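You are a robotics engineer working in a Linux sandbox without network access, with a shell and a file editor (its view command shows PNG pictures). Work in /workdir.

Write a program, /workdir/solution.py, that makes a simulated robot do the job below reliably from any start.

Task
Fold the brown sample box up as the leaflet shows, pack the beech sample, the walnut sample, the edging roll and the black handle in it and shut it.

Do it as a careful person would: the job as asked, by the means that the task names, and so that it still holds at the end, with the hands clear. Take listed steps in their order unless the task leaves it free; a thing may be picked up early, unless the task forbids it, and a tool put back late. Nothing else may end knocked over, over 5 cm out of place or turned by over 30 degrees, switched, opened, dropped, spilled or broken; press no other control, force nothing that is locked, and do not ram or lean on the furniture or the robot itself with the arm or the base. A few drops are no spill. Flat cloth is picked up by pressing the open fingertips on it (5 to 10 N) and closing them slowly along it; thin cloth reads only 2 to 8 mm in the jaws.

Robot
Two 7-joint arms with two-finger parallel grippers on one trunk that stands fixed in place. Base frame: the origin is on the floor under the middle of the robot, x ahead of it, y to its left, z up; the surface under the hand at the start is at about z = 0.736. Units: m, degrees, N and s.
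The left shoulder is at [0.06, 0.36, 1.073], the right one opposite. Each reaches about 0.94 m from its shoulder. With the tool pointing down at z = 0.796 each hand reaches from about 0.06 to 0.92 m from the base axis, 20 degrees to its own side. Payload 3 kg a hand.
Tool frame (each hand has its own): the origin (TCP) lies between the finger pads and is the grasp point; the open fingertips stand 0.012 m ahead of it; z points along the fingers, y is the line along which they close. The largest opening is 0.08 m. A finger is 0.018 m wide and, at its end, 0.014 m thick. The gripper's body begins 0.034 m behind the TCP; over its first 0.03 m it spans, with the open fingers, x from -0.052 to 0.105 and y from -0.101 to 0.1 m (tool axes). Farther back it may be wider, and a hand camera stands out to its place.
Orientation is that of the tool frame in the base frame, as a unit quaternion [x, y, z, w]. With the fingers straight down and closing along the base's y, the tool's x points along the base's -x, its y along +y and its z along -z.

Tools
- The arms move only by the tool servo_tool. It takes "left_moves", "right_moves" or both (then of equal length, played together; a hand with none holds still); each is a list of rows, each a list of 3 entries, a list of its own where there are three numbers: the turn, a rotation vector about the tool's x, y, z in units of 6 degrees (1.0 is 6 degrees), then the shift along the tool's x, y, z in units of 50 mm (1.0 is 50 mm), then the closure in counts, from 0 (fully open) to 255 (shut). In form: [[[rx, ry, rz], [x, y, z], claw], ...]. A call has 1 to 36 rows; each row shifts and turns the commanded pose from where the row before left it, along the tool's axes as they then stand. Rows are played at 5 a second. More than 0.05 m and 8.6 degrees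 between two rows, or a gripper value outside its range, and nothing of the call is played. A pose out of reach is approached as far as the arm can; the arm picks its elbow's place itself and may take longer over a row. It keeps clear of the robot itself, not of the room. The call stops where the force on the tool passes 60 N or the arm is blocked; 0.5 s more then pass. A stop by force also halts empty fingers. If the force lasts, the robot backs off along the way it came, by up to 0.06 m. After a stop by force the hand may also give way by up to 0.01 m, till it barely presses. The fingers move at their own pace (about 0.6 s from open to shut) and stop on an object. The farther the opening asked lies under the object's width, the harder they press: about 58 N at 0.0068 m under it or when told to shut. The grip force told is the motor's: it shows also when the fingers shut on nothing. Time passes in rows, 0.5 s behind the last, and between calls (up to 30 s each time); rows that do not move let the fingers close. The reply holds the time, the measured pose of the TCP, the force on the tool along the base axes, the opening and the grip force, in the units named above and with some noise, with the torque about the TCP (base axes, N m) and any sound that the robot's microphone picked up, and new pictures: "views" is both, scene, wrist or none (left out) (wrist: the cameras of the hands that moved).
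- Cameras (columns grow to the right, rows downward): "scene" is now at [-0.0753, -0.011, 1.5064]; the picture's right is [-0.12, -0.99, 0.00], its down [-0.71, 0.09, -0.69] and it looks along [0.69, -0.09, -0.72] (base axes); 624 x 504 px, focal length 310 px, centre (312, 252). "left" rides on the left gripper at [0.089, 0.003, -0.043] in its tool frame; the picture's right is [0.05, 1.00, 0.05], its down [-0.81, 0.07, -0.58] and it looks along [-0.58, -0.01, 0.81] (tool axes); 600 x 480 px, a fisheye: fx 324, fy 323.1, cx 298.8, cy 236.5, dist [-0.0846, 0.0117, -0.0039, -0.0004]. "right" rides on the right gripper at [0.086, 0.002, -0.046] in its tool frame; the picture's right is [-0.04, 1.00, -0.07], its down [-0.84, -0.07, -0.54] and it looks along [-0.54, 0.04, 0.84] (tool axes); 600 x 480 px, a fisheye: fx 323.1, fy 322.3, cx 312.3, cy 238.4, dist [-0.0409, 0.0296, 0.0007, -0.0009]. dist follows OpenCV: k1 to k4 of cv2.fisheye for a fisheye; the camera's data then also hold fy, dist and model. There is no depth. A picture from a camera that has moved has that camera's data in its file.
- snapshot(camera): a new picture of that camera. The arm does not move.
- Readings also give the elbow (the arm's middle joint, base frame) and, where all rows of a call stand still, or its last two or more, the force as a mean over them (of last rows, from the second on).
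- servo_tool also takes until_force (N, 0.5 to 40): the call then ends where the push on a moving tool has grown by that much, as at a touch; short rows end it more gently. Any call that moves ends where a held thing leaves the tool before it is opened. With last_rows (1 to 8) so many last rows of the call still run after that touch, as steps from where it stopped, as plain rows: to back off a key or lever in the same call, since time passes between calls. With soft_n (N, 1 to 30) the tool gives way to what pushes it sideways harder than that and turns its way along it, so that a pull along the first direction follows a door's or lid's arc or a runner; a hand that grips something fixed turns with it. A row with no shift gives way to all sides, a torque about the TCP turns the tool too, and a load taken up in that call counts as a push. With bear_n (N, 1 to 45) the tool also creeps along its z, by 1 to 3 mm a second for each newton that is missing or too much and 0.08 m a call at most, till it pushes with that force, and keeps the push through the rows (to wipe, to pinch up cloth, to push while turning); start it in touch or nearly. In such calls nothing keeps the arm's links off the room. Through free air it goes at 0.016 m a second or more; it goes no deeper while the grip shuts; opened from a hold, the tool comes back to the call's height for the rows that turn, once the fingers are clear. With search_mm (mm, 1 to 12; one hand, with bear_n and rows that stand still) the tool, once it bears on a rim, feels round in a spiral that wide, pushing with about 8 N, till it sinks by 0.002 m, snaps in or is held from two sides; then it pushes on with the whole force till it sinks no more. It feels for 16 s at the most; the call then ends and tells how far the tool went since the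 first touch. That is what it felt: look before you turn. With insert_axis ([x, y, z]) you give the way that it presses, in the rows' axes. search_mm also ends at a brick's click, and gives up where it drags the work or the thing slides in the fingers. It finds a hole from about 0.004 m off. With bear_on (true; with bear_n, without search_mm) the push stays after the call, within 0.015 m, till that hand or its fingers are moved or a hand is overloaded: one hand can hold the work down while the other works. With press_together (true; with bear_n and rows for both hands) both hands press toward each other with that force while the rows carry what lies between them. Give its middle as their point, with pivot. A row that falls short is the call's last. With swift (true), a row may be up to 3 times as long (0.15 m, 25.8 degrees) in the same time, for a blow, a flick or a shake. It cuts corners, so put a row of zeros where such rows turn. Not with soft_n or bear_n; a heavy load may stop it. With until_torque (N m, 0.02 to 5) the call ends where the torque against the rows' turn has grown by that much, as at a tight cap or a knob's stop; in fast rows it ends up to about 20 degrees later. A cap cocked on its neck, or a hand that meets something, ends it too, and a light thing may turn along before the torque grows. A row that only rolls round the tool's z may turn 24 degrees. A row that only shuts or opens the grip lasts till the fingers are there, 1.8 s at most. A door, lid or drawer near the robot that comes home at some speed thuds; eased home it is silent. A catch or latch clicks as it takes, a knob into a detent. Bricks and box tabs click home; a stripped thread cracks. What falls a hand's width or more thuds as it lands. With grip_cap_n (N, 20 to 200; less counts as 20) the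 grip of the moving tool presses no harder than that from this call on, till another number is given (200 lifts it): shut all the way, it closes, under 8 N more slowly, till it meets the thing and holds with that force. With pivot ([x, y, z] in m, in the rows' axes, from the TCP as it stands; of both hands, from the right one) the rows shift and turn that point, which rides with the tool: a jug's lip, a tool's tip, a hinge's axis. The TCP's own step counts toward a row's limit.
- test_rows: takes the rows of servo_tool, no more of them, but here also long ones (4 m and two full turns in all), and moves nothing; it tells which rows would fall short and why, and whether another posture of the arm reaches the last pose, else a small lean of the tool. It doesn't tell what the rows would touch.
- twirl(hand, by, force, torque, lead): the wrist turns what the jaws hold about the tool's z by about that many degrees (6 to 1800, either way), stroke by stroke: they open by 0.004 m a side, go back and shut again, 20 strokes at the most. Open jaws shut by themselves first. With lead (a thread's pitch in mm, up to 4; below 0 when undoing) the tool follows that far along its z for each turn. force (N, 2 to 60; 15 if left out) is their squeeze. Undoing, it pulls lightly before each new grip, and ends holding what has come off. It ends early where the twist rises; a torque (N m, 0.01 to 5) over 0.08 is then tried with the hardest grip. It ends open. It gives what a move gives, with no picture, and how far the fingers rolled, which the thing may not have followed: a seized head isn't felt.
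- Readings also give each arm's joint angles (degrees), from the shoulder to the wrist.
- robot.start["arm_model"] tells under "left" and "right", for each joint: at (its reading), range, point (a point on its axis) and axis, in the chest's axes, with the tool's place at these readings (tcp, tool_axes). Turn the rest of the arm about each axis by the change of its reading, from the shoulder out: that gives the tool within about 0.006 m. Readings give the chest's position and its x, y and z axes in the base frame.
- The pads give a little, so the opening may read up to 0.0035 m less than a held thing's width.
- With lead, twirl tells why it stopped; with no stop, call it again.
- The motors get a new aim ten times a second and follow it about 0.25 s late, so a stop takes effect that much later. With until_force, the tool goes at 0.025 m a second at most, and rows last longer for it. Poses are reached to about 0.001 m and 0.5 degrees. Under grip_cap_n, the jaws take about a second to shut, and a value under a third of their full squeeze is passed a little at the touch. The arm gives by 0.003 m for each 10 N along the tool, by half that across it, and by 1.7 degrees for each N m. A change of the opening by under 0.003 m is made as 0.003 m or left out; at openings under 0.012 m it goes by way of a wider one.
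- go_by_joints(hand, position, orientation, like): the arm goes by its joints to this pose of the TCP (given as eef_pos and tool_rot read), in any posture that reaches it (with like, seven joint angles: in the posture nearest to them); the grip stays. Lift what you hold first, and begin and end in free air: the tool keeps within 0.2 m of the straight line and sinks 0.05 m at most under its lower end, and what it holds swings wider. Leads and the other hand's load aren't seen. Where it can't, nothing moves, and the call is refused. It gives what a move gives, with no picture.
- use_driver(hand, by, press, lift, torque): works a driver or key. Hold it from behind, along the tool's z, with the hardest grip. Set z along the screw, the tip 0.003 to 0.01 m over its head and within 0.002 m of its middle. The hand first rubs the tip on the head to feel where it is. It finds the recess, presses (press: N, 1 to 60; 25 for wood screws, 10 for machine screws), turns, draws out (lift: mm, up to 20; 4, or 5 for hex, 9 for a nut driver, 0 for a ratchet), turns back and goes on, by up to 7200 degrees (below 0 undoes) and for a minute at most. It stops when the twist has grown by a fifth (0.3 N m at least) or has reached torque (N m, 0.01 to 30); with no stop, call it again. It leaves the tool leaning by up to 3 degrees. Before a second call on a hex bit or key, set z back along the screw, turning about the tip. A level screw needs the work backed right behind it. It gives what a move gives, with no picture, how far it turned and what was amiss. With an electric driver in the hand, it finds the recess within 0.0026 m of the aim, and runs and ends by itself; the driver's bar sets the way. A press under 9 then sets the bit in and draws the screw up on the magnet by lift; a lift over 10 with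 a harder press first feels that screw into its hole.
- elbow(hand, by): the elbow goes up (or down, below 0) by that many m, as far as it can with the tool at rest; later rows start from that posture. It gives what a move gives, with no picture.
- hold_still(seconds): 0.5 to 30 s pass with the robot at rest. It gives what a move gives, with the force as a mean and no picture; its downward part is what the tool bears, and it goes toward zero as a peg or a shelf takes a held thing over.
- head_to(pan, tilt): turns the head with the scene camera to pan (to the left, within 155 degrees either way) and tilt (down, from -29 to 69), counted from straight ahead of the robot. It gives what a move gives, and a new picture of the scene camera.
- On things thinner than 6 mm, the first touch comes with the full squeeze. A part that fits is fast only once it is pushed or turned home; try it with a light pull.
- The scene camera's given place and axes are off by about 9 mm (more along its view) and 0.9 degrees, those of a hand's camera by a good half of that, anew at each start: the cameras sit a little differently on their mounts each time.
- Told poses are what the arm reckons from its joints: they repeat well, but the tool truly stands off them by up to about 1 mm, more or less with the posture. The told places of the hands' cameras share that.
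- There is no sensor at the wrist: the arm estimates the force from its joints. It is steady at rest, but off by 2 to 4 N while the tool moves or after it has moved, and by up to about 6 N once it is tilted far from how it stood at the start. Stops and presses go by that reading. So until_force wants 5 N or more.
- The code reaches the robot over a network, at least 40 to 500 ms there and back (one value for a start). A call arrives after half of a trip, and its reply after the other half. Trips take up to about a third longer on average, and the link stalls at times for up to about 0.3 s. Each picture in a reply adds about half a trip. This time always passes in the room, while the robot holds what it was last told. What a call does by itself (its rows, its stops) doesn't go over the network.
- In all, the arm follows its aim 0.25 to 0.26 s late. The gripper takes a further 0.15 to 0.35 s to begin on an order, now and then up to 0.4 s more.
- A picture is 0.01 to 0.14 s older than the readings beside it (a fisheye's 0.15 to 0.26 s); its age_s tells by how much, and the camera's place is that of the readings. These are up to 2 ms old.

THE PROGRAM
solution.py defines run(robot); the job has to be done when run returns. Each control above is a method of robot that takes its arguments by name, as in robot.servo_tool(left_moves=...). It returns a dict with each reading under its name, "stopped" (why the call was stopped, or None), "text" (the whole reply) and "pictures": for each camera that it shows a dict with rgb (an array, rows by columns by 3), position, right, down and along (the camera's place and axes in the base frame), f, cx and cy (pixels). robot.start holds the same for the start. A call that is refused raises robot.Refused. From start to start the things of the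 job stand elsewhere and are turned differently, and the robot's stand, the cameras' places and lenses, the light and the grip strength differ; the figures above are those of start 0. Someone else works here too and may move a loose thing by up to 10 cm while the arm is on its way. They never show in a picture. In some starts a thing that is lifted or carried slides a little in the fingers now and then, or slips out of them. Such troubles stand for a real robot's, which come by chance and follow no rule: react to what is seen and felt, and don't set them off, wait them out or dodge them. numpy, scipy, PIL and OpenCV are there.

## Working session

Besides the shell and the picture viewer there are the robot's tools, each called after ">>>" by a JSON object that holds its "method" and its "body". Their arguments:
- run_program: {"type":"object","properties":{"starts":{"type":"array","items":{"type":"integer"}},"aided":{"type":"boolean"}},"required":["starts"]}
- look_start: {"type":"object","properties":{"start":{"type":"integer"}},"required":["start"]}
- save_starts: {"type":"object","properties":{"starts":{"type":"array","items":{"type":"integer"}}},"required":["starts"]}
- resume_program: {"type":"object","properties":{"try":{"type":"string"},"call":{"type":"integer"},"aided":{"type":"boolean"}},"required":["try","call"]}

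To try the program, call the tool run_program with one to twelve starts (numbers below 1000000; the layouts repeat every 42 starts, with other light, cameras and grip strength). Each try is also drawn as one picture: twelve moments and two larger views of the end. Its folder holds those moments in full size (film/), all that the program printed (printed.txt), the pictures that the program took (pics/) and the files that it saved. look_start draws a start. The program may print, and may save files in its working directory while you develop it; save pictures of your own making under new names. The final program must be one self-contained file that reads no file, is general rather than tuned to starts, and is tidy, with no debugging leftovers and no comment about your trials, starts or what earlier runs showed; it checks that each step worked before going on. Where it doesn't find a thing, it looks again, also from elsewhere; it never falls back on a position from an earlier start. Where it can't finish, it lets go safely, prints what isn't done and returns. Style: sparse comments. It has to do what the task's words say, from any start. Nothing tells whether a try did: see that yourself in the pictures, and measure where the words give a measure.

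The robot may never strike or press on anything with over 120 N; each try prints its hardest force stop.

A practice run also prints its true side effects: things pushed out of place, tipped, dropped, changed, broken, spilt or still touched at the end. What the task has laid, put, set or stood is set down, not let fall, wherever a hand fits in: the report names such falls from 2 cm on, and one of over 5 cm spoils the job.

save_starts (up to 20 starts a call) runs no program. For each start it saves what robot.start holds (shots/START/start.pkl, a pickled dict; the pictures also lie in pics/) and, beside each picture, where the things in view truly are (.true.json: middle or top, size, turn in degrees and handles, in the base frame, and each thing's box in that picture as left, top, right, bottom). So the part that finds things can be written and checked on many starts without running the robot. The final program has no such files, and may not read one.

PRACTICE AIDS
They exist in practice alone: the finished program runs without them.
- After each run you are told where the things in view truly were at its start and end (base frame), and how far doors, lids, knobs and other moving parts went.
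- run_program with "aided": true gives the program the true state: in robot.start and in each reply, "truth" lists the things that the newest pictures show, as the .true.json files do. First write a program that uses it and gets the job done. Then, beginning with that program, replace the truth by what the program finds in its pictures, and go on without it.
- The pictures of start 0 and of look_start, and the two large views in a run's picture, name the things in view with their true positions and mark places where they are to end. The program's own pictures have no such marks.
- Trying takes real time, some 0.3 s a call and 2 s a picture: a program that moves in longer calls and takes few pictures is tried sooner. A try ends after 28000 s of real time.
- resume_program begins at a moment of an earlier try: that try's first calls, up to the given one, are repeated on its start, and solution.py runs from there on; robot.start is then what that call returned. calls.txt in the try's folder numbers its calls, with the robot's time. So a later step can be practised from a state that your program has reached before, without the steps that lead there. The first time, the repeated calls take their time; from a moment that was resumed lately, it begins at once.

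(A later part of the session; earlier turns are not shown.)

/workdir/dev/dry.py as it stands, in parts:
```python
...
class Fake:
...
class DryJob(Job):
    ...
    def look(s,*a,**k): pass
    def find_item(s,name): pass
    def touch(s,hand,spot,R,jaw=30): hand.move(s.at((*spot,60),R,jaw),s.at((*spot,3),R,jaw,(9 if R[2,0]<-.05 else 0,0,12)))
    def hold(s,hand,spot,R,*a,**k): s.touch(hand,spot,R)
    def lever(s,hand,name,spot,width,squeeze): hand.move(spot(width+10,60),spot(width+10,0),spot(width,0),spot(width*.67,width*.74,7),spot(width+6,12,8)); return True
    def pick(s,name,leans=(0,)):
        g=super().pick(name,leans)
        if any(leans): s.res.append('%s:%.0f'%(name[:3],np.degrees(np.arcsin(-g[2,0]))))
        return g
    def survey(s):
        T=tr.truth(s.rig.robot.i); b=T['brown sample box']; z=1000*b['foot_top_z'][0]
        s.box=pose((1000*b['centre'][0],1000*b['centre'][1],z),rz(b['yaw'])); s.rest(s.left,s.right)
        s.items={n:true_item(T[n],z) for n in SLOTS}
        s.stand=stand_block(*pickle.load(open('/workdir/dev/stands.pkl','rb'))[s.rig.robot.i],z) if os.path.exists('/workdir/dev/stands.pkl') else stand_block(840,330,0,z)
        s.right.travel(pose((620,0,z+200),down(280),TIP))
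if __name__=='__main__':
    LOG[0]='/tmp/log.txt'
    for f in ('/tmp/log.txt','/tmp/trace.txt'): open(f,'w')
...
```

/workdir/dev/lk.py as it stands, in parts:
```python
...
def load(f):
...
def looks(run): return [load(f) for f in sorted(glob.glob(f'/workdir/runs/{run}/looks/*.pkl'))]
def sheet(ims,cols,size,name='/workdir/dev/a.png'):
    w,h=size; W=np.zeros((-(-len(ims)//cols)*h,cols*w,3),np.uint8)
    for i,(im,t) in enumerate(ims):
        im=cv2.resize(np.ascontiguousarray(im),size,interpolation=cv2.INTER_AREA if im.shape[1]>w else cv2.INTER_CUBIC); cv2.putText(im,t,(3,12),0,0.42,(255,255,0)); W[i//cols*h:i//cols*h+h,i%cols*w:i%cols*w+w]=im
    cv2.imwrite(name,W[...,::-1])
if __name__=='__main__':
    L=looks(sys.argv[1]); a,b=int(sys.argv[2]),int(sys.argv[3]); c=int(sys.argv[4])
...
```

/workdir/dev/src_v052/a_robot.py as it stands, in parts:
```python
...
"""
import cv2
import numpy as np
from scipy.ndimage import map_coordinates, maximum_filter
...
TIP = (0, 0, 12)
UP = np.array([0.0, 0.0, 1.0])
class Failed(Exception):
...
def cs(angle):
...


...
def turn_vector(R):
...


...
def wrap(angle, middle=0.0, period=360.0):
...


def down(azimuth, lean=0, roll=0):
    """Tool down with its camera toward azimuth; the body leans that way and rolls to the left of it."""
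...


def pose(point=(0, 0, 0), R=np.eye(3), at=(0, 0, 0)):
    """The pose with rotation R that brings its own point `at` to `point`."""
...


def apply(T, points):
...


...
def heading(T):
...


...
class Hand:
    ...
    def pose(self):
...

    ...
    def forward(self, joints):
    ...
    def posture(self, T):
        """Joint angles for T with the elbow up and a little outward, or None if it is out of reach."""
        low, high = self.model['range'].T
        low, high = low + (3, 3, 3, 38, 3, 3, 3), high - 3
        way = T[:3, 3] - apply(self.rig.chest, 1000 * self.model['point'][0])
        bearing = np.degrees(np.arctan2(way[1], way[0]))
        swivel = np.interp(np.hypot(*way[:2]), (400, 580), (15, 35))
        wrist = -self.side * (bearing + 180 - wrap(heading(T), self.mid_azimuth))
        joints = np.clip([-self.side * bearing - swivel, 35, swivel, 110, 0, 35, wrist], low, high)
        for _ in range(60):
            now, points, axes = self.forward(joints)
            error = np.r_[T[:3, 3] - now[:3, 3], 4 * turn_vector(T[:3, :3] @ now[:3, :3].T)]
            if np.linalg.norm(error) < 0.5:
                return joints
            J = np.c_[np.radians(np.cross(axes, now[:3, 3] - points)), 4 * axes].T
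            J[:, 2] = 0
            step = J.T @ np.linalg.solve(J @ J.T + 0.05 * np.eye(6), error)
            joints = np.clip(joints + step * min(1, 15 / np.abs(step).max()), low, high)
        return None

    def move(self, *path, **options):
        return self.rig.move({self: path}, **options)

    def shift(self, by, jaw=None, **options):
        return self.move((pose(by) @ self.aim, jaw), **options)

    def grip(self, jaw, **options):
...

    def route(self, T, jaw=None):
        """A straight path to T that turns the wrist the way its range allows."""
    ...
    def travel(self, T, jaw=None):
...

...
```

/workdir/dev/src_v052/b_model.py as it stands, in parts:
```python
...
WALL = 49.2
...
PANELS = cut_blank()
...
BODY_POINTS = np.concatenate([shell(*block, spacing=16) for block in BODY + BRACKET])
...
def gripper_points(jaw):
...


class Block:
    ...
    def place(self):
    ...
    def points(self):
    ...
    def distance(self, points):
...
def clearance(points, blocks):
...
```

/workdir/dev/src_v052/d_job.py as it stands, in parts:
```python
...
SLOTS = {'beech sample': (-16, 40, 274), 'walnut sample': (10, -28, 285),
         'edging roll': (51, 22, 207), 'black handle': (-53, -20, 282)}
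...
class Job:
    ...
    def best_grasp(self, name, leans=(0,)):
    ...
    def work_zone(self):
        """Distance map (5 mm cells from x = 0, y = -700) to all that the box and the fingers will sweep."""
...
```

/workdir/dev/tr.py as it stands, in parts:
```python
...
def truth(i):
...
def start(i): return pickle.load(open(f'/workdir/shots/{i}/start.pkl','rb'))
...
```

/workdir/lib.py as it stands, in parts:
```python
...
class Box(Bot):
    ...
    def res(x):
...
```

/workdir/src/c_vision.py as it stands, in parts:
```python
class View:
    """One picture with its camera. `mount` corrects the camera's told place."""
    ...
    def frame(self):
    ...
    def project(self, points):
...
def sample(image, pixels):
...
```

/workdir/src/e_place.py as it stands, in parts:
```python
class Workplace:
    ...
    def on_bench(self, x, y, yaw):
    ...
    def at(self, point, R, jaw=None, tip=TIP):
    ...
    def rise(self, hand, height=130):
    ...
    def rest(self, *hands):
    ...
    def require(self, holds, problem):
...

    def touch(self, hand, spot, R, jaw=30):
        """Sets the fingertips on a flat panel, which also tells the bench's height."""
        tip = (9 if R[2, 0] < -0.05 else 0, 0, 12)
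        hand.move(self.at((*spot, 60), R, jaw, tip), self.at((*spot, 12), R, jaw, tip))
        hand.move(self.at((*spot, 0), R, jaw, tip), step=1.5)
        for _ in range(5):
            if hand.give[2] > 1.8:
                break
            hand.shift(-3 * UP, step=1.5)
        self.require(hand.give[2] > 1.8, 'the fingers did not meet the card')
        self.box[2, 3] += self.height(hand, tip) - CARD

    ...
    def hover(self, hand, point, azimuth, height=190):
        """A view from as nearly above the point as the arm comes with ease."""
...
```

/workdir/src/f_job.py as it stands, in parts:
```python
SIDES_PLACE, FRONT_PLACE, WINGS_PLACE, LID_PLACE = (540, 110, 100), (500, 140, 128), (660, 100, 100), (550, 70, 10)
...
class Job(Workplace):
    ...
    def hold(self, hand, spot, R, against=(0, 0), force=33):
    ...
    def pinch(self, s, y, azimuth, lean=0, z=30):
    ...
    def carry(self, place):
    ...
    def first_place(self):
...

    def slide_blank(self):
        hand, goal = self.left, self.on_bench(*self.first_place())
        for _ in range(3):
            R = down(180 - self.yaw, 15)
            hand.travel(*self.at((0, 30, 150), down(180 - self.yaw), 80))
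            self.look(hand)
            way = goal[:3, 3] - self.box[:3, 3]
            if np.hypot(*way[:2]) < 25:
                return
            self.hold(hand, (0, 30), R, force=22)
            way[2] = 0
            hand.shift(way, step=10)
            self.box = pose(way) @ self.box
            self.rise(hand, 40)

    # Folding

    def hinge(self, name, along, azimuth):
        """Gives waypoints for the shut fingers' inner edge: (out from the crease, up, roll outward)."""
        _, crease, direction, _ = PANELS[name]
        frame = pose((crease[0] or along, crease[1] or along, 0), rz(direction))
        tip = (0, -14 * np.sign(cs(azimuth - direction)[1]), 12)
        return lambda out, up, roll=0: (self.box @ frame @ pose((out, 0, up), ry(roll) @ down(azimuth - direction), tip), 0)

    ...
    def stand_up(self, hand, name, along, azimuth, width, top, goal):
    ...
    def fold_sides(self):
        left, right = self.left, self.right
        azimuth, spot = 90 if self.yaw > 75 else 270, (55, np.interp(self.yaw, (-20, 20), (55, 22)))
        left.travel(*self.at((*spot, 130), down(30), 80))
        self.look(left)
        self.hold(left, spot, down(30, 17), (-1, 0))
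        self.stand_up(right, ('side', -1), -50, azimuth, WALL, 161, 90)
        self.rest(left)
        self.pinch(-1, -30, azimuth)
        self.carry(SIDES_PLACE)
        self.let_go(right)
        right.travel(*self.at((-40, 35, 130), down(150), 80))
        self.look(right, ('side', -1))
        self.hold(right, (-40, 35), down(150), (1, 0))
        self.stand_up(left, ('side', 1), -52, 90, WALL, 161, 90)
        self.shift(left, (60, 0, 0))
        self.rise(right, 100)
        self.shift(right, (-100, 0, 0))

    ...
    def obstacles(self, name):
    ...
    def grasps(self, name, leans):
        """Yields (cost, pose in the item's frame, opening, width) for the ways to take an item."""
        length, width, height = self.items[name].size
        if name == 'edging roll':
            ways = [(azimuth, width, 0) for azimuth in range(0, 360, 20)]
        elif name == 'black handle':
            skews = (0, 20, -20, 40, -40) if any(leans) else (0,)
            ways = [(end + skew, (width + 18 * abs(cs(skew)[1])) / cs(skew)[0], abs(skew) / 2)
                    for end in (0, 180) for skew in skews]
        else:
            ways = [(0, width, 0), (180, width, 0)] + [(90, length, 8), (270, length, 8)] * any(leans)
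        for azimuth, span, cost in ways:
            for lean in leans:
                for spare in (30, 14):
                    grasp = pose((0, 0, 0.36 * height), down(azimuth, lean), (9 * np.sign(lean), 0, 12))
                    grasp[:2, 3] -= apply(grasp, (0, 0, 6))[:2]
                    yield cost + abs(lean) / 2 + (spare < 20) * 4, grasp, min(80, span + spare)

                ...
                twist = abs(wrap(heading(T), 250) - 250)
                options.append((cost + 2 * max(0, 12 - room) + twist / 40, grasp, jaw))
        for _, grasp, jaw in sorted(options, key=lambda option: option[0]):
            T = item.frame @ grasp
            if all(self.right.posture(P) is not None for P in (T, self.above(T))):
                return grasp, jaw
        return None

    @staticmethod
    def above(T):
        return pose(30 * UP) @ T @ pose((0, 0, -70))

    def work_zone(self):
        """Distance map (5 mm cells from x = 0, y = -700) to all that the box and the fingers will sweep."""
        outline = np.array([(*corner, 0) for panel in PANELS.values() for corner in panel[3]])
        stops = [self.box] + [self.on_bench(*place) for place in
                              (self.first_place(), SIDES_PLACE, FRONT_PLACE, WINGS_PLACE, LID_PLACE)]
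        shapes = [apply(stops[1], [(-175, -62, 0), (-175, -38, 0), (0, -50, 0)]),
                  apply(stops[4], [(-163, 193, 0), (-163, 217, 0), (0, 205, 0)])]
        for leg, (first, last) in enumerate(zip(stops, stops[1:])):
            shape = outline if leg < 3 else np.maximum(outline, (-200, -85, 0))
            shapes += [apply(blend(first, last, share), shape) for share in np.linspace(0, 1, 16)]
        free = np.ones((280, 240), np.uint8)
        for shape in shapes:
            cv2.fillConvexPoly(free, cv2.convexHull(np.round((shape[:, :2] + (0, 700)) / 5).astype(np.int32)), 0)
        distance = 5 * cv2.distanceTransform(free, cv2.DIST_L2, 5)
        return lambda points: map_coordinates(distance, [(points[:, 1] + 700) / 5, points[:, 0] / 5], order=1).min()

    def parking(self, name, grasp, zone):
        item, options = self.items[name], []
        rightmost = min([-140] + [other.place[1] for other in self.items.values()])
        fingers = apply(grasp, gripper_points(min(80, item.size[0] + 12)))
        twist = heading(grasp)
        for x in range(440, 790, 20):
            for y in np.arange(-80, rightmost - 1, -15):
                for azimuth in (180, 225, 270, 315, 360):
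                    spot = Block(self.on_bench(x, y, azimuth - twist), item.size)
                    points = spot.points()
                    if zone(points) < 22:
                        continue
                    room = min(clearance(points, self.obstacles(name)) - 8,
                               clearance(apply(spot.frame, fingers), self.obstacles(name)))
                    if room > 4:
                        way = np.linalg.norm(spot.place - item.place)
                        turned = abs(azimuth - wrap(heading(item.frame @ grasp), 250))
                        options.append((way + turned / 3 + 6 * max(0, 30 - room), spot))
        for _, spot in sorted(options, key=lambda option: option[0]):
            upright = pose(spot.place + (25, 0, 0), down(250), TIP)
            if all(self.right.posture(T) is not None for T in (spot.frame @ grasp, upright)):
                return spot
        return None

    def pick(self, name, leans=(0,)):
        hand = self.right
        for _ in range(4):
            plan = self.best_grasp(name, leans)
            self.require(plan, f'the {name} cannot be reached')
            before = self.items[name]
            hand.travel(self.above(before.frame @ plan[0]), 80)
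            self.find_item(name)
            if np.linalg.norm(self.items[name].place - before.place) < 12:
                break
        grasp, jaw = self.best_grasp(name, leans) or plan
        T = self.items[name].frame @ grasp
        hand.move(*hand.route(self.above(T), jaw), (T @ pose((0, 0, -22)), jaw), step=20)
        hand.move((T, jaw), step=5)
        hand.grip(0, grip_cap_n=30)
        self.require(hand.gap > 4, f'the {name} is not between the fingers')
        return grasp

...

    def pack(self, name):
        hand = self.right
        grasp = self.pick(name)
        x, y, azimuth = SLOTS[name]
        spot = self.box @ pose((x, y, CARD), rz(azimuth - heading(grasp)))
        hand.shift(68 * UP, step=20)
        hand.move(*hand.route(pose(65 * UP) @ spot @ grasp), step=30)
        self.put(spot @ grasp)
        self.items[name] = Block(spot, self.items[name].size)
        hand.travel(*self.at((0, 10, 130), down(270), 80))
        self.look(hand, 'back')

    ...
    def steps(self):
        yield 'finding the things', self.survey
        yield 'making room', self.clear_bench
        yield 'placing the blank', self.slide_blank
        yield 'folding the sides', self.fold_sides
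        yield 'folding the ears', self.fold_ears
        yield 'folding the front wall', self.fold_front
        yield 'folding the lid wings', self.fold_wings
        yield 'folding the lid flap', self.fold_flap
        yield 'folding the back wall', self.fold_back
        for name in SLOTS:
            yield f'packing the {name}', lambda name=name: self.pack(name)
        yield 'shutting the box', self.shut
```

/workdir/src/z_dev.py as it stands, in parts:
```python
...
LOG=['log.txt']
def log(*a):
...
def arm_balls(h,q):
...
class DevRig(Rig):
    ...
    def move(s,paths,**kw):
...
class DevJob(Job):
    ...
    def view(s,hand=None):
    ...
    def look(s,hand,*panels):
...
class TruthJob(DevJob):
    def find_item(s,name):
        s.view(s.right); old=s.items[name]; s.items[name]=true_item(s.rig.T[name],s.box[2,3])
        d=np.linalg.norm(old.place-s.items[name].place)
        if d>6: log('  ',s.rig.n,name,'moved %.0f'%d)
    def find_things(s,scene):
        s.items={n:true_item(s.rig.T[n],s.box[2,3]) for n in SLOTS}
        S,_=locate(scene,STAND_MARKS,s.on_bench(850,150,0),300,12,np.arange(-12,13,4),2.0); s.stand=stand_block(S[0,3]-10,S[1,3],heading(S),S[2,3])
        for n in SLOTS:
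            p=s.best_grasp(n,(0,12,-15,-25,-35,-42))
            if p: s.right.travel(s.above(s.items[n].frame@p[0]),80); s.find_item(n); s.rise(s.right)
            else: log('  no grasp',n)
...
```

```bash
cd /workdir && python3 - <<'E'
import pickle
d=pickle.load(open('dev/stands.pkl','rb')); d[5]=(850,200,0); pickle.dump(d,open('dev/stands.pkl','wb'))
s=open('src/f_job.py').read()
a=s.index('    def slide_blank'); b=s.index('    # Folding')
s=s[:a]+s[b:]
s=s.replace("        yield 'placing the blank', self.slide_blank\n","")
s=s.replace("        self.carry(SIDES_PLACE)\n","        self.carry(self.first_place())\n        self.carry(SIDES_PLACE)\n")
open('src/f_job.py','w').write(s)
E
dev/build; time python3 dev/dry.py "range(42)" 2 | grep -v "^real\|^0 " | tr '\n' ' ' | sed 's/== /\n/g; s/ c[0-9]* t[0-9]*//g; s/making room//g; s/ding the sides//g' | cut -c1-260
```

```text
start 0 1  bla:-42 body(18, 11) stand(6, 6) q5(-122, 11) 2  arms(44, 39) 
start 1 1  bee:-25 edg:-0 bla:12 2  items(9, 40) arms(43, 59) 
start 2 1  wal:-0 edg:-35 bla:-0 2  arms(44, 59) 
start 3 1  wal:-0 2  arms(40, 39) 
start 4 1  bla:-35 stand(12, 5) q5(-124, 11) 2  arms(44, 39) 
start 5 1    ! no ik 9 right [747.3  38.5 765.9] -124   ! no ik 13 right [710.   63.7 789. ] -124 2  stand(18, 9) arms(40, 28) 
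start 6 1  wal:-0 2  arms(43, 39) 
start 7 1  2  arms(38, 28) 
start 8 1  bee:-0 wal:12 FAILED there is no room to fold the box 
start 9 1  bee:-0 wal:-0 FAILED there is no room to fold the box 
start 10 1  bee:-25 2  arms(40, 39) 
start 11 1  bee:-0 bla:-0 2  arms(41, 49) 
start 12 1  bee:12 edg:-0 2  arms(43, 49) 
start 13 1  wal:-0 bla:-0   ! no ik 29 right [767.3  80.3 861. ] -161   ! no ik 30 right [766.5  82.6 760.9] -161   ! no ik 31 right [738.3 164.3 768.7] -161   ! no ik 32 right [737.  168.1 762.1] -161   ! no ik 34 right [751.8 125.2 784. ] -161   ! no ik 35 r
start 14 1  bee:-0 edg:-0 FAILED there is no room to fold the box 
start 15 1  edg:-0 2  arms(21, 25) 
start 16 1  bee:-0 2  arms(39, 39) q5(-102, 24) 
start 17 1  bee:-35 edg:-0 bla:-0 q5(-114, 12) 2  arms(32, 45) 
start 18 1  wal:-0 edg:-0 stand(10, 6) FAILED there is no room to fold the box 
start 19 1  wal:12 2  arms(39, 39) 
start 20 1  edg:-25 bee:-0 bla:-0 stand(13, 6) 2  arms(41, 59) 
start 21 1  edg:-0 bla:-0 FAILED there is no room to fold the box 
start 22 1  bee:-0 2  arms(38, 39) 
start 23 1    ! no ik 7 left [770.6  33.9 756.1] 16   ! no ik 15 left [770.6  33.9 880.5] 16 2  arms(4, 15) 
start 24 1  bee:-0 wal:-35 edg:-0 q5(-112, 22) 2  arms(42, 59) 
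start 25 1  bee:-0 2  stand(-3, 24) arms(43, 39) 
start 26 1  bee:12 wal:-0 2  arms(40, 49) 
start 27 1  edg:-42 2  items(9, 20) 
start 28 1  bee:12 bla:12   ! no ik 29 right [746.6  58.  852. ] -134   ! no ik 30 right [744.8  59.7 751.9] -134   ! no ik 31 right [682.7 119.8 759.7] -134   ! no ik 32 right [679.8 122.5 753.1] -134   ! no ik 34 right [712.4  91.  775. ] -134 2  
start 29 1  bee:-0 wal:-0 2  arms(39, 49) 
start 30 1  2  arms(44, 28) 
start 31 1  bee:-0 wal:12 bla:-0   ! no ik 39 right [729.  140.8 853. ] -138   ! no ik 40 right [727.4 142.6 752.9] -138   ! no ik 41 right [669.6 206.8 760.7] -138   ! no ik 42 right [666.9 209.8 754.1] -138   ! no ik 44 right [697.2 176.1 776. ] -138   ! no 
start 32 1  edg:-0 2  arms(39, 39) 
start 33 1  edg:-0 bla:12 2  arms(40, 49) 
start 34 1  bee:12 wal:-0 2  items(3, 29) arms(44, 49) 
start 35 1  wal:-0 bla:-35 2  arms(40, 50) 
start 36 1  edg:-0 bla:-0 2  arms(42, 49) 
start 37 1  bee:-0 2  arms(41, 39) 
start 38 1  bee:-0 wal:-0 bla:-0 2  arms(43, 59) 
start 39 1  2  arms(38, 28) 
start 40 1  2  
start 41 1  bee:-0 wal:12 edg:-0 bla:-0 2  arms(40, 69)  
real	2m14.862s
user	2m14.636s
sys	0m0.159s
```

```bash
cd /workdir && cat > dev/plot.py <<'E'
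import sys; sys.path.insert(0,'/workdir/dev'); sys.path.insert(0,'/workdir')
from dry import *
from lk import sheet
LOG[0]='/tmp/log.txt'
def px(p): p=np.atleast_2d(p); return np.round(np.c_[(650-p[:,1])/2,(1050-p[:,0])/2]).astype(np.int32)
def plot(j):
    im=np.full((420,520,3),60,np.uint8)
    zone=j.work_zone()
    for x in range(210,1050,10):
        for y in range(-390,650,10):
            if zone(np.array([[x,y,0.]]))<1: cv2.circle(im,tuple(px([x,y])[0].tolist()),1,(120,120,120),-1)
    for k,p in PANELS.items(): cv2.polylines(im,[px(apply(j.box,[(*c,0) for c in p[3]]))],True,(255,80,80) if k==('side',-1) else (220,180,100))
    for n,b in list(j.items.items())+[('s',j.stand)]:
        l,w,h=b.size/2; cv2.polylines(im,[px(apply(b.frame,[(-l,-w,0),(l,-w,0),(l,w,0),(-l,w,0)]))],True,(100,255,255)); cv2.putText(im,n[:2],tuple((px(b.place)[0]+(-6,4)).tolist()),0,.35,(255,255,255))
    for s in (1,-1): cv2.circle(im,tuple(px([60,360*s])[0].tolist()),395,(90,90,255))
    return im
if __name__=='__main__':
    ims=[]
    for i in eval(sys.argv[1]):
        j=DryJob(Fake(i)); j.survey(); ims.append((plot(j),str(i)))
    sheet(ims,3,(520,420))
E
python3 dev/plot.py "[8,9,14,18,21,5,13,23,31]"
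```

```text
(no output)
```

View /workdir/dev/a.png

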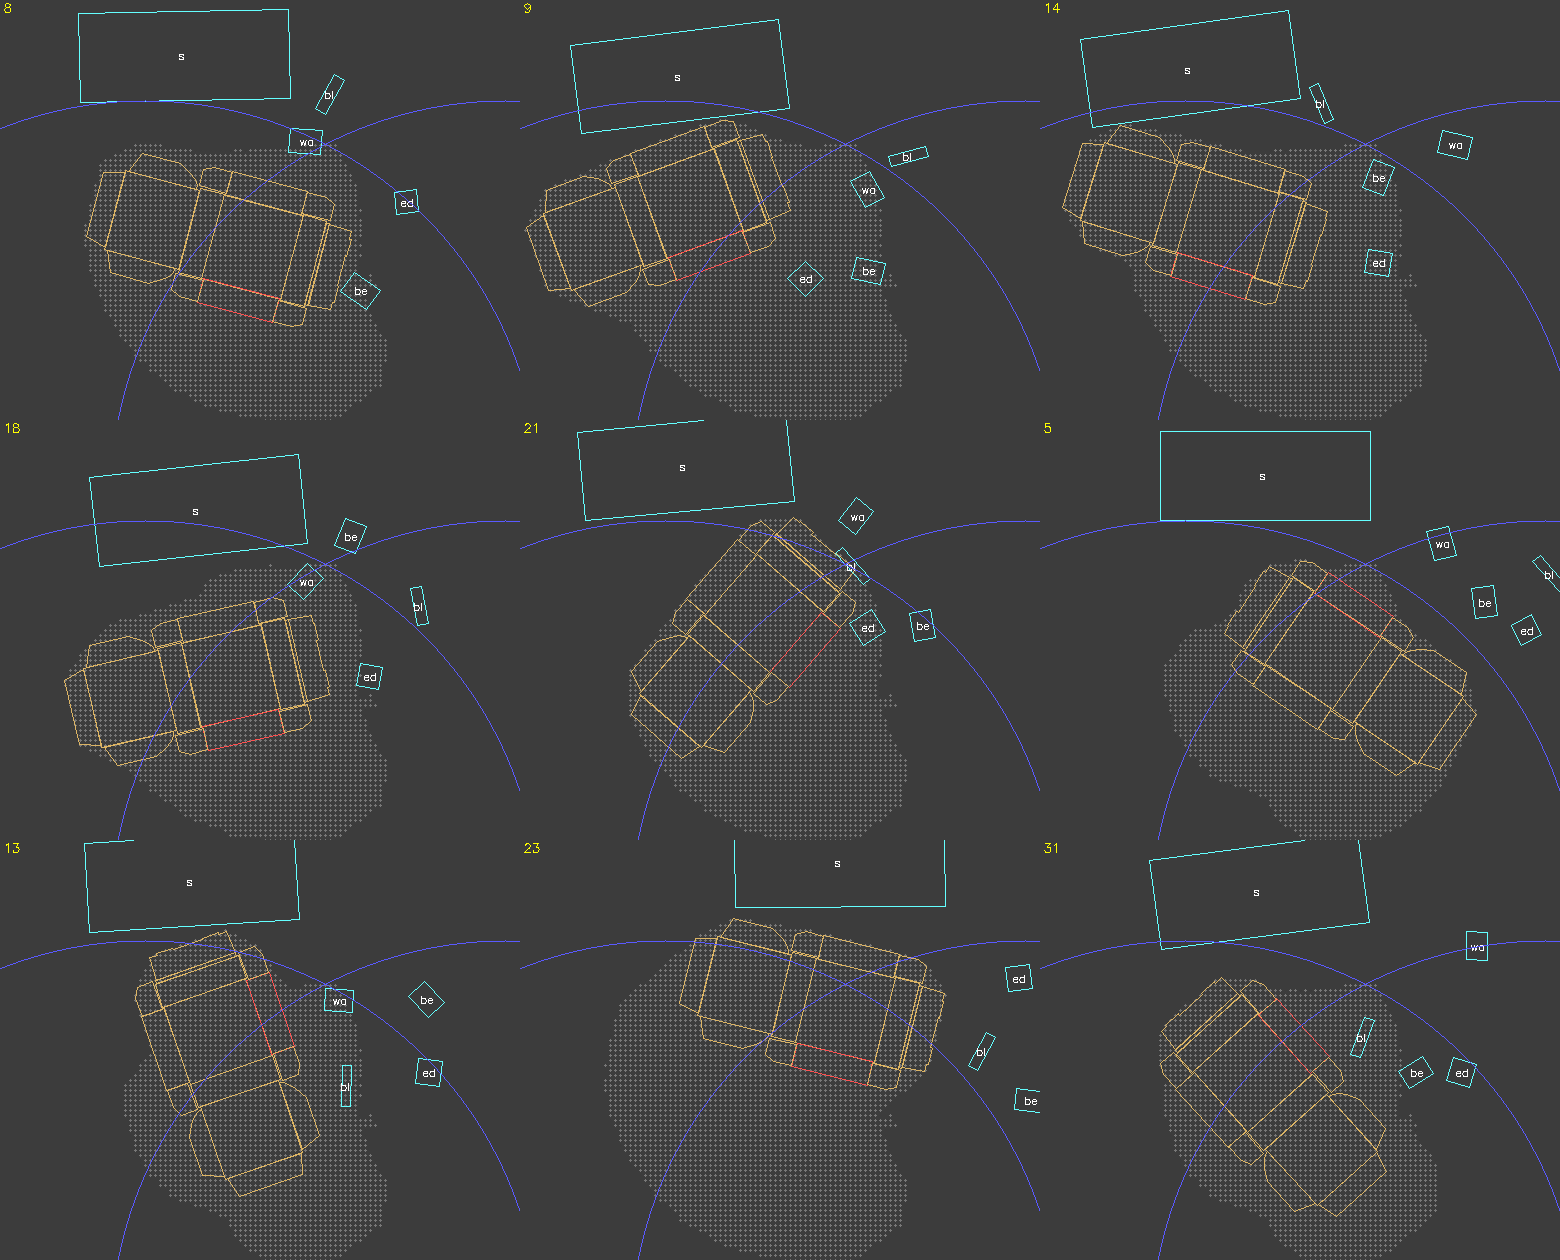

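```bash
cd /workdir && cat > /tmp/a.py <<'E'
import sys; sys.path.insert(0,'/workdir/dev'); sys.path.insert(0,'/workdir')
from dry import *
LOG[0]='/tmp/log.txt'
for i in (0,42,84,1,43,85):
    T=tr.truth(i); print(i,*[(np.round(1000*np.array(T[n]['centre'])).astype(int).tolist(),round(T[n]['yaw'])) for n in list(SLOTS)+['brown sample box']],np.round(1000*np.array(T['beech sample']['size'])))
for i in range(42):
    j=DryJob(Fake(i)); j.survey()
    for n,b in j.items.items():
        d=np.hypot(*(b.place[:2]-(60,-360))); dl=np.hypot(*(b.place[:2]-(60,360)))
        if d>835: print(i,n[:3],b.place[:2].round(),'dR %.0f dL %.0f stand %.0f'%(d,dl,j.stand.distance(b.points())),'rel %.0f'%wrap(heading(b.frame)-np.degrees(np.arctan2(b.place[1]+360,b.place[0]-60)),0,180),bool(j.best_grasp(n,(0,12,-15,-25,-35,-42))))
for lean in (0,12,18,-15,-25,-35,-42):
  for roll in (0,):
    out=[]
    for az in (0,30,60,-30,-60):
        r=760
        while j.right.posture(pose((60+r*cs(25)[0],-360+r*cs(25)[1],742),down(25+az+180*(lean>0),lean,roll),TIP)) is not None: r+=5
        out.append(r-5)
    print(lean,out)
print(j.right.model['range'])
E
python3 /tmp/a.py
```

```text
0 ([739, -143, 745], -3) ([663, -218, 745], 61) ([682, -309, 746], -154) ([889, -161, 742], 94) ([551, 12, 737], 82) [45. 60. 19.]
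42 ([739, -143, 745], -3) ([663, -218, 745], 61) ([682, -309, 746], -154) ([889, -161, 742], 94) ([551, 12, 737], 82) [45. 60. 19.]
84 ([739, -143, 745], -3) ([663, -218, 745], 61) ([682, -309, 746], -154) ([889, -161, 742], 94) ([551, 12, 737], 82) [45. 60. 19.]
1 ([806, 46, 748], 2) ([561, -170, 748], 31) ([692, -74, 749], -14) ([825, -92, 744], -87) ([561, 126, 740], 78) [48. 63. 19.]
43 ([806, 46, 748], 2) ([561, -170, 748], 31) ([692, -74, 749], -14) ([825, -92, 744], -87) ([561, 126, 740], 78) [48. 63. 19.]
85 ([806, 46, 748], 2) ([561, -170, 748], 31) ([692, -74, 749], -14) ([825, -92, 744], -87) ([561, 126, 740], 78) [48. 63. 19.]
0 bla [ 889. -161.] dR 853 dL 979 stand 49 rel -9 True
1 bee [806.  46.] dR 849 dL 809 stand 31 rel 63 True
2 edg [824.  33.] dR 859 dL 831 stand 14 rel 25 True
4 bla [851. -31.] dR 857 dL 882 stand 33 rel -39 True
8 bla [862.  -9.] dR 875 dL 883 stand 54 rel -54 False
14 bla [844.  88.] dR 903 dL 830 stand 21 rel -7 False
17 bee [839.   9.] dR 862 dL 854 stand 42 rel 6 True
20 edg [ 875. -163.] dR 838 dL 968 stand 92 rel 59 True
21 wal [859. -21.] dR 868 dL 885 stand 95 rel -63 False
24 wal [867. -45.] dR 866 dL 903 stand 123 rel -66 True
27 edg [ 931. -292.] dR 874 dL 1088 stand 150 rel -25 True
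0 [785, 785, 755, 785, 785]
12 [825, 820, 805, 820, 805]
18 [840, 835, 815, 835, 810]
-15 [835, 830, 755, 825, 810]
-25 [855, 835, 825, 845, 820]
-35 [870, 785, 830, 860, 825]
-42 [875, 755, 835, 865, 830]
[[-164.  164.]
 [ -99.   99.]
 [-164.  164.]
 [   6.  174.]
 [-164.  164.]
 [ -33.  179.]
 [-209.  119.]]
```

```bash
cd /workdir && cat > /tmp/a.py <<'E'
import sys; sys.path.insert(0,'/workdir/dev'); sys.path.insert(0,'/workdir')
from dry import *
from lk import sheet
ims=[]
X,Y=np.meshgrid(np.arange(1050,210,-2.5),np.arange(500,-500,-2.5),indexing='ij')
for i in (9,14,21,24,26,29,41,5):
    v=View(tr.start(i)['pictures']['scene']); im=sample(v.lens['rgb'],v.project(np.dstack([X,Y,X*0+738])))
    im=np.clip(im*(110/im.mean()),0,255).astype(np.uint8)
    for y in (-100,-200,-300): im[::4,int((500-y)/2.5)]=(0,255,0)
    ims.append((im,str(i)))
sheet(ims,4,(400,336))
E
python3 /tmp/a.py
```

```text
(no output)
```

View /workdir/dev/a.png

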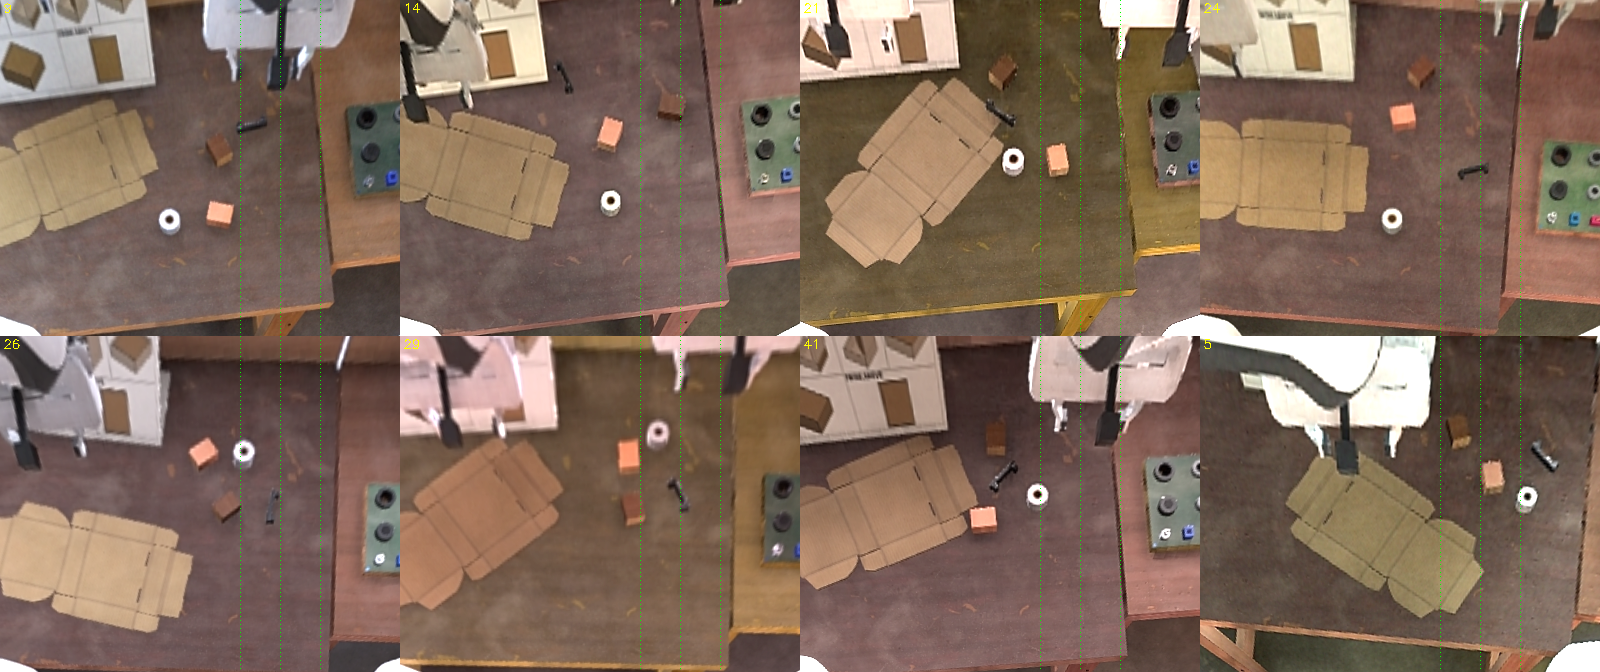

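```bash
cd /workdir && python3 - <<'E'
import re
def sub(f,a,b,n=1):
    s=open(f).read(); assert s.count(a)>=1,(f,a); open(f,'w').write(s.replace(a,b) if n==0 else s.replace(a,b,n))
def between(f,a,b,new):
    s=open(f).read(); i=s.index(a); j=s.index(b,i); open(f,'w').write(s[:i]+new+s[j:])
open('dev/ed.py','w').write('''def sub(f,a,b,n=1):
    f='/workdir/src/'+f+'.py' if '/' not in f else f
    s=open(f).read(); assert s.count(a)>=1,(f,a); open(f,'w').write(s.replace(a,b) if n==0 else s.replace(a,b,n))
def between(f,a,b,new):
    f='/workdir/src/'+f+'.py' if '/' not in f else f
    s=open(f).read(); i=s.index(a); j=s.index(b,i+1) if b else len(s); open(f,'w').write(s[:i]+new+s[j:])
''')
A='src/a_robot.py'; J='src/f_job.py'; P='src/e_place.py'
between(A,"        swivel = np.interp(","    def move(self, *path",'''        wrist = -self.side * (bearing + 180 - wrap(heading(T), self.mid_azimuth))
        for swivel in (np.interp(np.hypot(*way[:2]), (400, 580), (15, 35)), 10, -10):
            joints = np.clip([-self.side * bearing - swivel, 35, swivel, 110, 0, 35, wrist], low, high)
            for _ in range(30):
                now, points, axes = self.forward(joints)
                error = np.r_[T[:3, 3] - now[:3, 3], 4 * turn_vector(T[:3, :3] @ now[:3, :3].T)]
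                if np.linalg.norm(error) < 0.5:
                    return joints
                J = np.c_[np.radians(np.cross(axes, now[:3, 3] - points)), 4 * axes].T
                J[:, 2] = 0
                step = J.T @ np.linalg.solve(J @ J.T + 0.05 * np.eye(6), error)
                joints = np.clip(joints + step * min(1, 15 / np.abs(step).max()), low, high)
        return None

    def reaches(self, *poses):
        return all(self.posture(T) is not None for T in poses)

''')
sub(P,"R, jaw=30)","R, jaw=60)")
sub(J,"    # Folding\n",'''    def first_fold(self):
        """Where along the first side the right hand works and how it is turned; where and how the left holds."""
        if self.yaw > 90:
            return 50, 90, (55, -22), down(-30, 15)
        if self.yaw > 60:
            return -50, 90 if self.yaw > 75 else 270, (55, 22), down(30, 15)
        return -50, 270, (40, 58), down(80, 15)

    def slide_blank(self):
        """Draws the blank nearer under the fingertips if the first fold is out of reach."""
        left = self.left
        for _ in range(10):
            self.hover(left, apply(self.box, (0, 30, 0)), 180, 150)
            self.look(left)
            along, azimuth, spot, R = self.first_fold()
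            side = self.hinge(('side', -1), along, azimuth)
            holds = [self.at((*spot, z), R)[0] for z in (0, 130)]
            if (left.reaches(*holds) and self.right.reaches(side(65, 0)[0], side(0, 0)[0], side(-45, 0, 15)[0])
                    and self.stand.distance(apply(holds[0], BODY_POINTS)) > 8):
                return
            way = self.on_bench(*self.first_place())[:3, 3] - self.box[:3, 3]
            self.hold(left, (0, 30), down(180 - self.yaw, 10), force=22)
            left.shift(way * min(1, 60 / np.linalg.norm(way)), step=4)
            self.rise(left, 40)
        raise Failed('the blank lies out of reach')

    # Folding
''')
between(J,"        azimuth, spot = 90 if","        self.carry(self.first_place())",'''        along, azimuth, spot, R = self.first_fold()
        left.travel(*self.at((*spot, 130), R, 80))
        self.look(left)
        self.hold(left, spot, R, (-1, 0))
        self.stand_up(right, ('side', -1), along, azimuth, WALL, 161, 90)
        self.rest(left)
        self.pinch(-1, 0.6 * along, azimuth)
''')
sub(J,"        yield 'folding the sides'","        yield 'placing the blank', self.slide_blank\n        yield 'folding the sides'")
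between(J,"        for azimuth, span, cost in ways:","    @staticmethod",'''        for (azimuth, span, cost), lean, spare in product(ways, leans, (30, 14)):
            for short in (0, 10) if lean < -20 and name != 'edging roll' else (0,):
                grasp = pose((0, 0, 0.36 * height), down(azimuth, lean), (9 * np.sign(lean), 0, 12))
                grasp[:2, 3] -= apply(grasp, (0, 0, 6))[:2] + short * np.array(cs(90 * round(azimuth / 90)))
                yield cost + abs(lean) / 2 + (spare < 20) * 4 + short, grasp, min(80, span + spare)

    def best_grasp(self, hand, name, leans=(0,)):
        item, options = self.items[name], []
        for cost, grasp, jaw in self.grasps(name, leans):
            T = item.frame @ grasp
            room = clearance(apply(T, gripper_points(jaw)), self.obstacles(name))
            if room > 1:
                twist = abs(wrap(heading(T) - hand.mid_azimuth))
                options.append((cost + 2 * max(0, 12 - room) + twist / 40, grasp, jaw))
        for _, grasp, jaw in sorted(options, key=lambda option: option[0]):
            if hand.reaches(item.frame @ grasp, self.above(item.frame @ grasp)):
                return grasp, jaw
        return None

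''')
sub(A,"import cv2\n","from itertools import product\n\nimport cv2\n")
sub(J,"shapes = [apply(stops[1], [(-175, -62, 0), (-175, -38, 0), (0, -50, 0)]),","along = self.first_fold()[0]\n        shapes = [apply(stops[0], [(-175, along - 12, 0), (-175, along + 12, 0), (0, along, 0)]),")
sub(J,"def parking(self, name,","def parking(self, hand, name,")
sub(J,"min([-140]","min([-185]")
sub(J,"for azimuth in (180, 225, 270, 315, 360):","for azimuth in 180 - hand.side * np.arange(0, 226 if hand is self.left else 181, 45):")
sub(J,"wrap(heading(item.frame @ grasp), 250))","wrap(heading(item.frame @ grasp), hand.mid_azimuth))")
sub(J,"if all(self.right.posture(T) is not None for T in (spot.frame @ grasp, upright)):","if hand.reaches(spot.frame @ grasp) and self.right.reaches(upright):")
between(J,"    def pick(","    def pack(",'''    def pick(self, hand, name, leans=(0,)):
        for _ in range(4):
            plan = self.best_grasp(hand, name, leans)
            self.require(plan, f'the {name} cannot be reached')
            before = self.items[name]
            hand.travel(self.above(before.frame @ plan[0]), 80)
            self.find_item(hand, name)
            if np.linalg.norm(self.items[name].place - before.place) < 12:
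                break
        grasp, jaw = self.best_grasp(hand, name, leans) or plan
        T = self.items[name].frame @ grasp
        hand.move(*hand.route(self.above(T), jaw), (T @ pose((0, 0, -22)), jaw), step=20)
        hand.move((T, jaw), step=5)
        hand.grip(0, grip_cap_n=30)
        self.require(hand.gap > 4, f'the {name} is not between the fingers')
        return grasp

    def put(self, hand, T):
        hand.move((pose(8 * UP) @ T, None), step=12)
        hand.move((pose(-0.5 * UP) @ T, None), step=1.5)
        hand.grip(min(80, hand.gap + 9))
        self.rise(hand, 100)

    def clear_bench(self):
        """Sets aside what lies in the way of the folding or too far off for an upright grasp."""
        zone, leans = self.work_zone(), (0, 12, -15, -25, -35, -42)

        def can_move(hand, name):
            plan = self.best_grasp(hand, name, leans)
            return plan and self.parking(hand, name, plan[0], zone)

        for _ in range(8):
            todo = [name for name, item in self.items.items()
                    if zone(item.points()) < 12 or not self.best_grasp(self.right, name)]
            hand, name = next((job for job in product((self.right, self.left), todo) if can_move(*job)), (None, None))
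            if name is None:
                break
            self.rest(self.hands[-hand.side])
            grasp = self.pick(hand, name, leans)
            spot = self.parking(hand, name, grasp, zone)
            hand.shift(32 * UP, step=15)
            hand.move(*hand.route(pose(32 * UP) @ spot.frame @ grasp), step=25)
            self.put(hand, spot.frame @ grasp)
            self.items[name] = spot
            hand.grip(80)
            self.find_item(hand, name)
        self.require(not todo, 'there is no room to fold the box')
        self.rest(self.right)

''')
sub(J,"grasp = self.pick(name)","grasp = self.pick(hand, name)")
sub(J,"self.put(spot @ grasp)","self.put(hand, spot @ grasp)")
Z='src/z_dev.py'
sub(Z,"def find_item(s,name):\n        s.view(s.right)","def find_item(s,hand,name):\n        s.view(hand)")
sub(Z,"s.best_grasp(n,","s.best_grasp(s.right,n,"); sub(Z,"s.find_item(n)","s.find_item(s.right,n)")
D='dev/dry.py'
sub(D,"def find_item(s,name): pass","def find_item(s,hand,name): pass\n    def view(s,hand=None): pass")
sub(D,"jaw=30","jaw=60"); sub(D,"def pick(s,name,","def pick(s,hand,name,"); sub(D,"super().pick(name,","super().pick(hand,name,"); sub(D,"(name[:3],","(hand.name[0]+name[:3],")
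sub(D,"    def hold(s,hand,spot,R,*a,**k): s.touch(hand,spot,R)","""    def hold(s,hand,spot,R,*a,**k):
        s.touch(hand,spot,R)
        if k.get('force')==22: w=s.on_bench(*s.first_place())[:3,3]-s.box[:3,3]; s.box=pose(w/np.linalg.norm(w)*20)@s.box; s.res.append('slide')""")
E
cat > dev/d <<'E'
#!/bin/bash
cd /workdir; python3 dev/dry.py "$1" $2 | grep -v "^real\|^0 " | tr '\n' ' ' | sed 's/== /\n/g; s/ c[0-9]* t[0-9]*//g; s/making room//g; s/ding the sides//g; s/cing the blank//g; s/arms([34][0-9], [0-9]*)//g' | cut -c1-${3:-220}
E
chmod +x dev/d; dev/build; time dev/d "range(42)" 3
```

```text
start 0 1  rbla:-42 body(18, 12) stand(15, 7) 2  3   
start 1 1  rbee:-25 redg:-0 rbla:12 2  3  items(9, 48)  
start 2 1  rwal:-0 redg:-25 rbla:-0 2  3   
start 3 1  rwal:-0 2  3   
start 4 1  rbla:-25 stand(12, 6) q5(-105, 13) 2  3   
start 5 1  2  3   
start 6 1  rwal:-0 2  3   
start 7 1  2  3   
start 8 1  rbee:-0 rwal:-15 rbla:-35 2  3   
start 9 1  rbee:-0 rwal:-0 redg:-0 2    ! no ik 56 right [571.6 251.7 784. ] -70   ! no ik 57 right [573.  252.2 784. ] -70   ! no ik 58 right [573.  252.2 784. ] -70 3   
start 10 1  rbee:-25 2  3   
start 11 1  rbee:-0 rbla:-0 2  3   
start 12 1  rbee:12 redg:-0 2  3   
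start 13 1  rwal:-0 rbla:-0 2  3   
start 14 1  rbee:-0 redg:-0 lbla:-35 2  3  arms(21, 53) 
start 15 1  redg:-0 2  3  arms(18, 29) 
start 16 1  rbee:-0 2  3   q5(-102, 28) 
start 17 1  rbee:-35 redg:-0 rbla:-0 q5(-114, 13) 2  3  arms(29, 54) 
start 18 1  rwal:-0 redg:-0 stand(10, 7) FAILED there is no room to fold the box 
start 19 1  rwal:12 2  3   
start 20 1  redg:-15 rbla:-0 2  3   
start 21 1  redg:-0 rbla:-0 lwal:-35 rbla:-25 q5(-103, 38) 2  3   
start 22 1  rbee:-0 2  3   
start 23 1  2  3   
start 24 1  rbee:-0 rwal:-35 redg:-0 q5(-102, 25) 2  3   
start 25 1  rbee:-0 2  3   
start 26 1  rbee:-0 rwal:-0 stand(14, 5) 2  3   
start 27 1  redg:-35 2  3  
start 28 1  rbee:12 rbla:12 2  3  items(9, 36) 
start 29 1  rbee:-0 rwal:-0 2  3   
start 30 1  2  3   
start 31 1  rbee:-0 rwal:12 rbla:-0 2  3  
start 32 1  redg:-0 2  3   
start 33 1  redg:-0 rbla:12 2  3   grips(14, 37) 
start 34 1  rbee:12 rwal:-0 rbla:-0 2  3   
start 35 1  rwal:-0 rbla:-25 2  3   grips(14, 38) 
start 36 1  redg:-0 rbla:-0 2  3   
start 37 1  rbee:-0 2  3  arms(29, 26) 
start 38 1  rbee:-0 rwal:-0 rbla:-0 2  3   
start 39 1  2  3   
start 40 1  2  3  
start 41 1  rbee:-0 rwal:12 redg:-0 rbla:-0 2  3    
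real	2m57.221s
user	2m54.887s
sys	0m0.349s
```

```bash
cd /workdir && cat > /tmp/a.py <<'E'
import sys; sys.path.insert(0,'/workdir/dev'); sys.path.insert(0,'/workdir')
from dry import *
LOG[0]='/tmp/log.txt'
j=DryJob(Fake(18)); j.survey(); n='beech sample'; b=j.items[n]; print(b.place,heading(b.frame),b.size)
for cost,g,jaw in j.grasps(n,(0,12,-15,-25,-35,-42)):
    T=b.frame@g; r=j.stand.distance(apply(T,gripper_points(jaw)))
    if r>-12 and jaw<76: print(round(heading(T)),round(np.degrees(np.arcsin(-g[2,0]))),'room %.0f'%r,j.right.reaches(T),j.right.reaches(j.above(T)),j.left.reaches(T),end=' | ') if j.right.reaches(T) or j.left.reaches(T) else 0
print()
for i in (15,14,37,17,3):
  j=DryJob(Fake(i)); j.survey(); side=j.hinge(('side',-1),-50,270); out=[]
  for sp,az,ln in (((40,58),80,15),((40,58),100,15),((40,58),120,15),((40,58),60,15),((55,58),80,15),((55,70),80,15),((55,55),30,15),((55,65),60,15)):
    H=j.at((*sp,3),down(az,ln))[0]; q=j.left.posture(H); a=arm_balls(j.left,q); d=[]
    for w in (side(60,0),side(35,35,7),side(0,40,26),side(-40,14,17),side(35,110)):
        bb=arm_balls(j.right,j.right.posture(w[0])); D=np.linalg.norm(a[:,None,:3]-bb[None,:,:3],axis=2)-a[:,3:]-bb[:,3]; d.append((round(D.min()),len(d),*[int(k)//6 for k in np.unravel_index(D.argmin(),D.shape)]))
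    out.append(min(d))
  print(i,round(j.yaw),out)
E
python3 /tmp/a.py
```

```text
[819. -50. 746.] 158.0 [59. 44. 17.]
158 12 room -10 True True False | 158 12 room -10 True True False | -22 -15 room -10 True True False | -22 -15 room -10 True True False | -22 -25 room -7 True True True | -22 -25 room -6 True True True | -22 -25 room -7 True True True | -22 -25 room -6 True True True | -22 -35 room -10 True True True | -22 -35 room -8 True True True | -22 -35 room -10 True True True | -22 -35 room -8 True True True | -22 -42 room -8 True True True | -22 -42 room -3 True True True | -22 -42 room -8 True True True | -22 -42 room -3 True True True | 
15 -29 [(26, 4, 2, 4), (17, 3, 3, 4), (-2, 3, 3, 4), (28, 4, 2, 4), (31, 4, 2, 4), (40, 4, 2, 4), (23, 4, 2, 4), (36, 4, 2, 4)]
14 -17 [(28, 4, 2, 4), (17, 3, 3, 4), (-1, 3, 3, 4), (29, 4, 2, 4), (32, 4, 2, 4), (40, 4, 2, 4), (23, 4, 2, 4), (38, 4, 2, 4)]
37 -11 [(34, 3, 3, 4), (21, 3, 3, 4), (13, 3, 3, 4), (45, 3, 3, 4), (45, 3, 3, 4), (53, 3, 3, 4), (57, 4, 2, 4), (60, 3, 3, 4)]
17 -12 [(36, 3, 3, 4), (23, 3, 3, 4), (13, 3, 3, 4), (45, 3, 3, 4), (44, 3, 3, 4), (53, 3, 3, 4), (37, 4, 2, 4), (54, 4, 2, 4)]
3 -14 [(41, 3, 3, 4), (33, 3, 3, 4), (37, 3, 3, 4), (50, 3, 3, 4), (49, 3, 3, 4), (58, 3, 3, 4), (63, 3, 3, 4), (64, 3, 3, 4)]
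```

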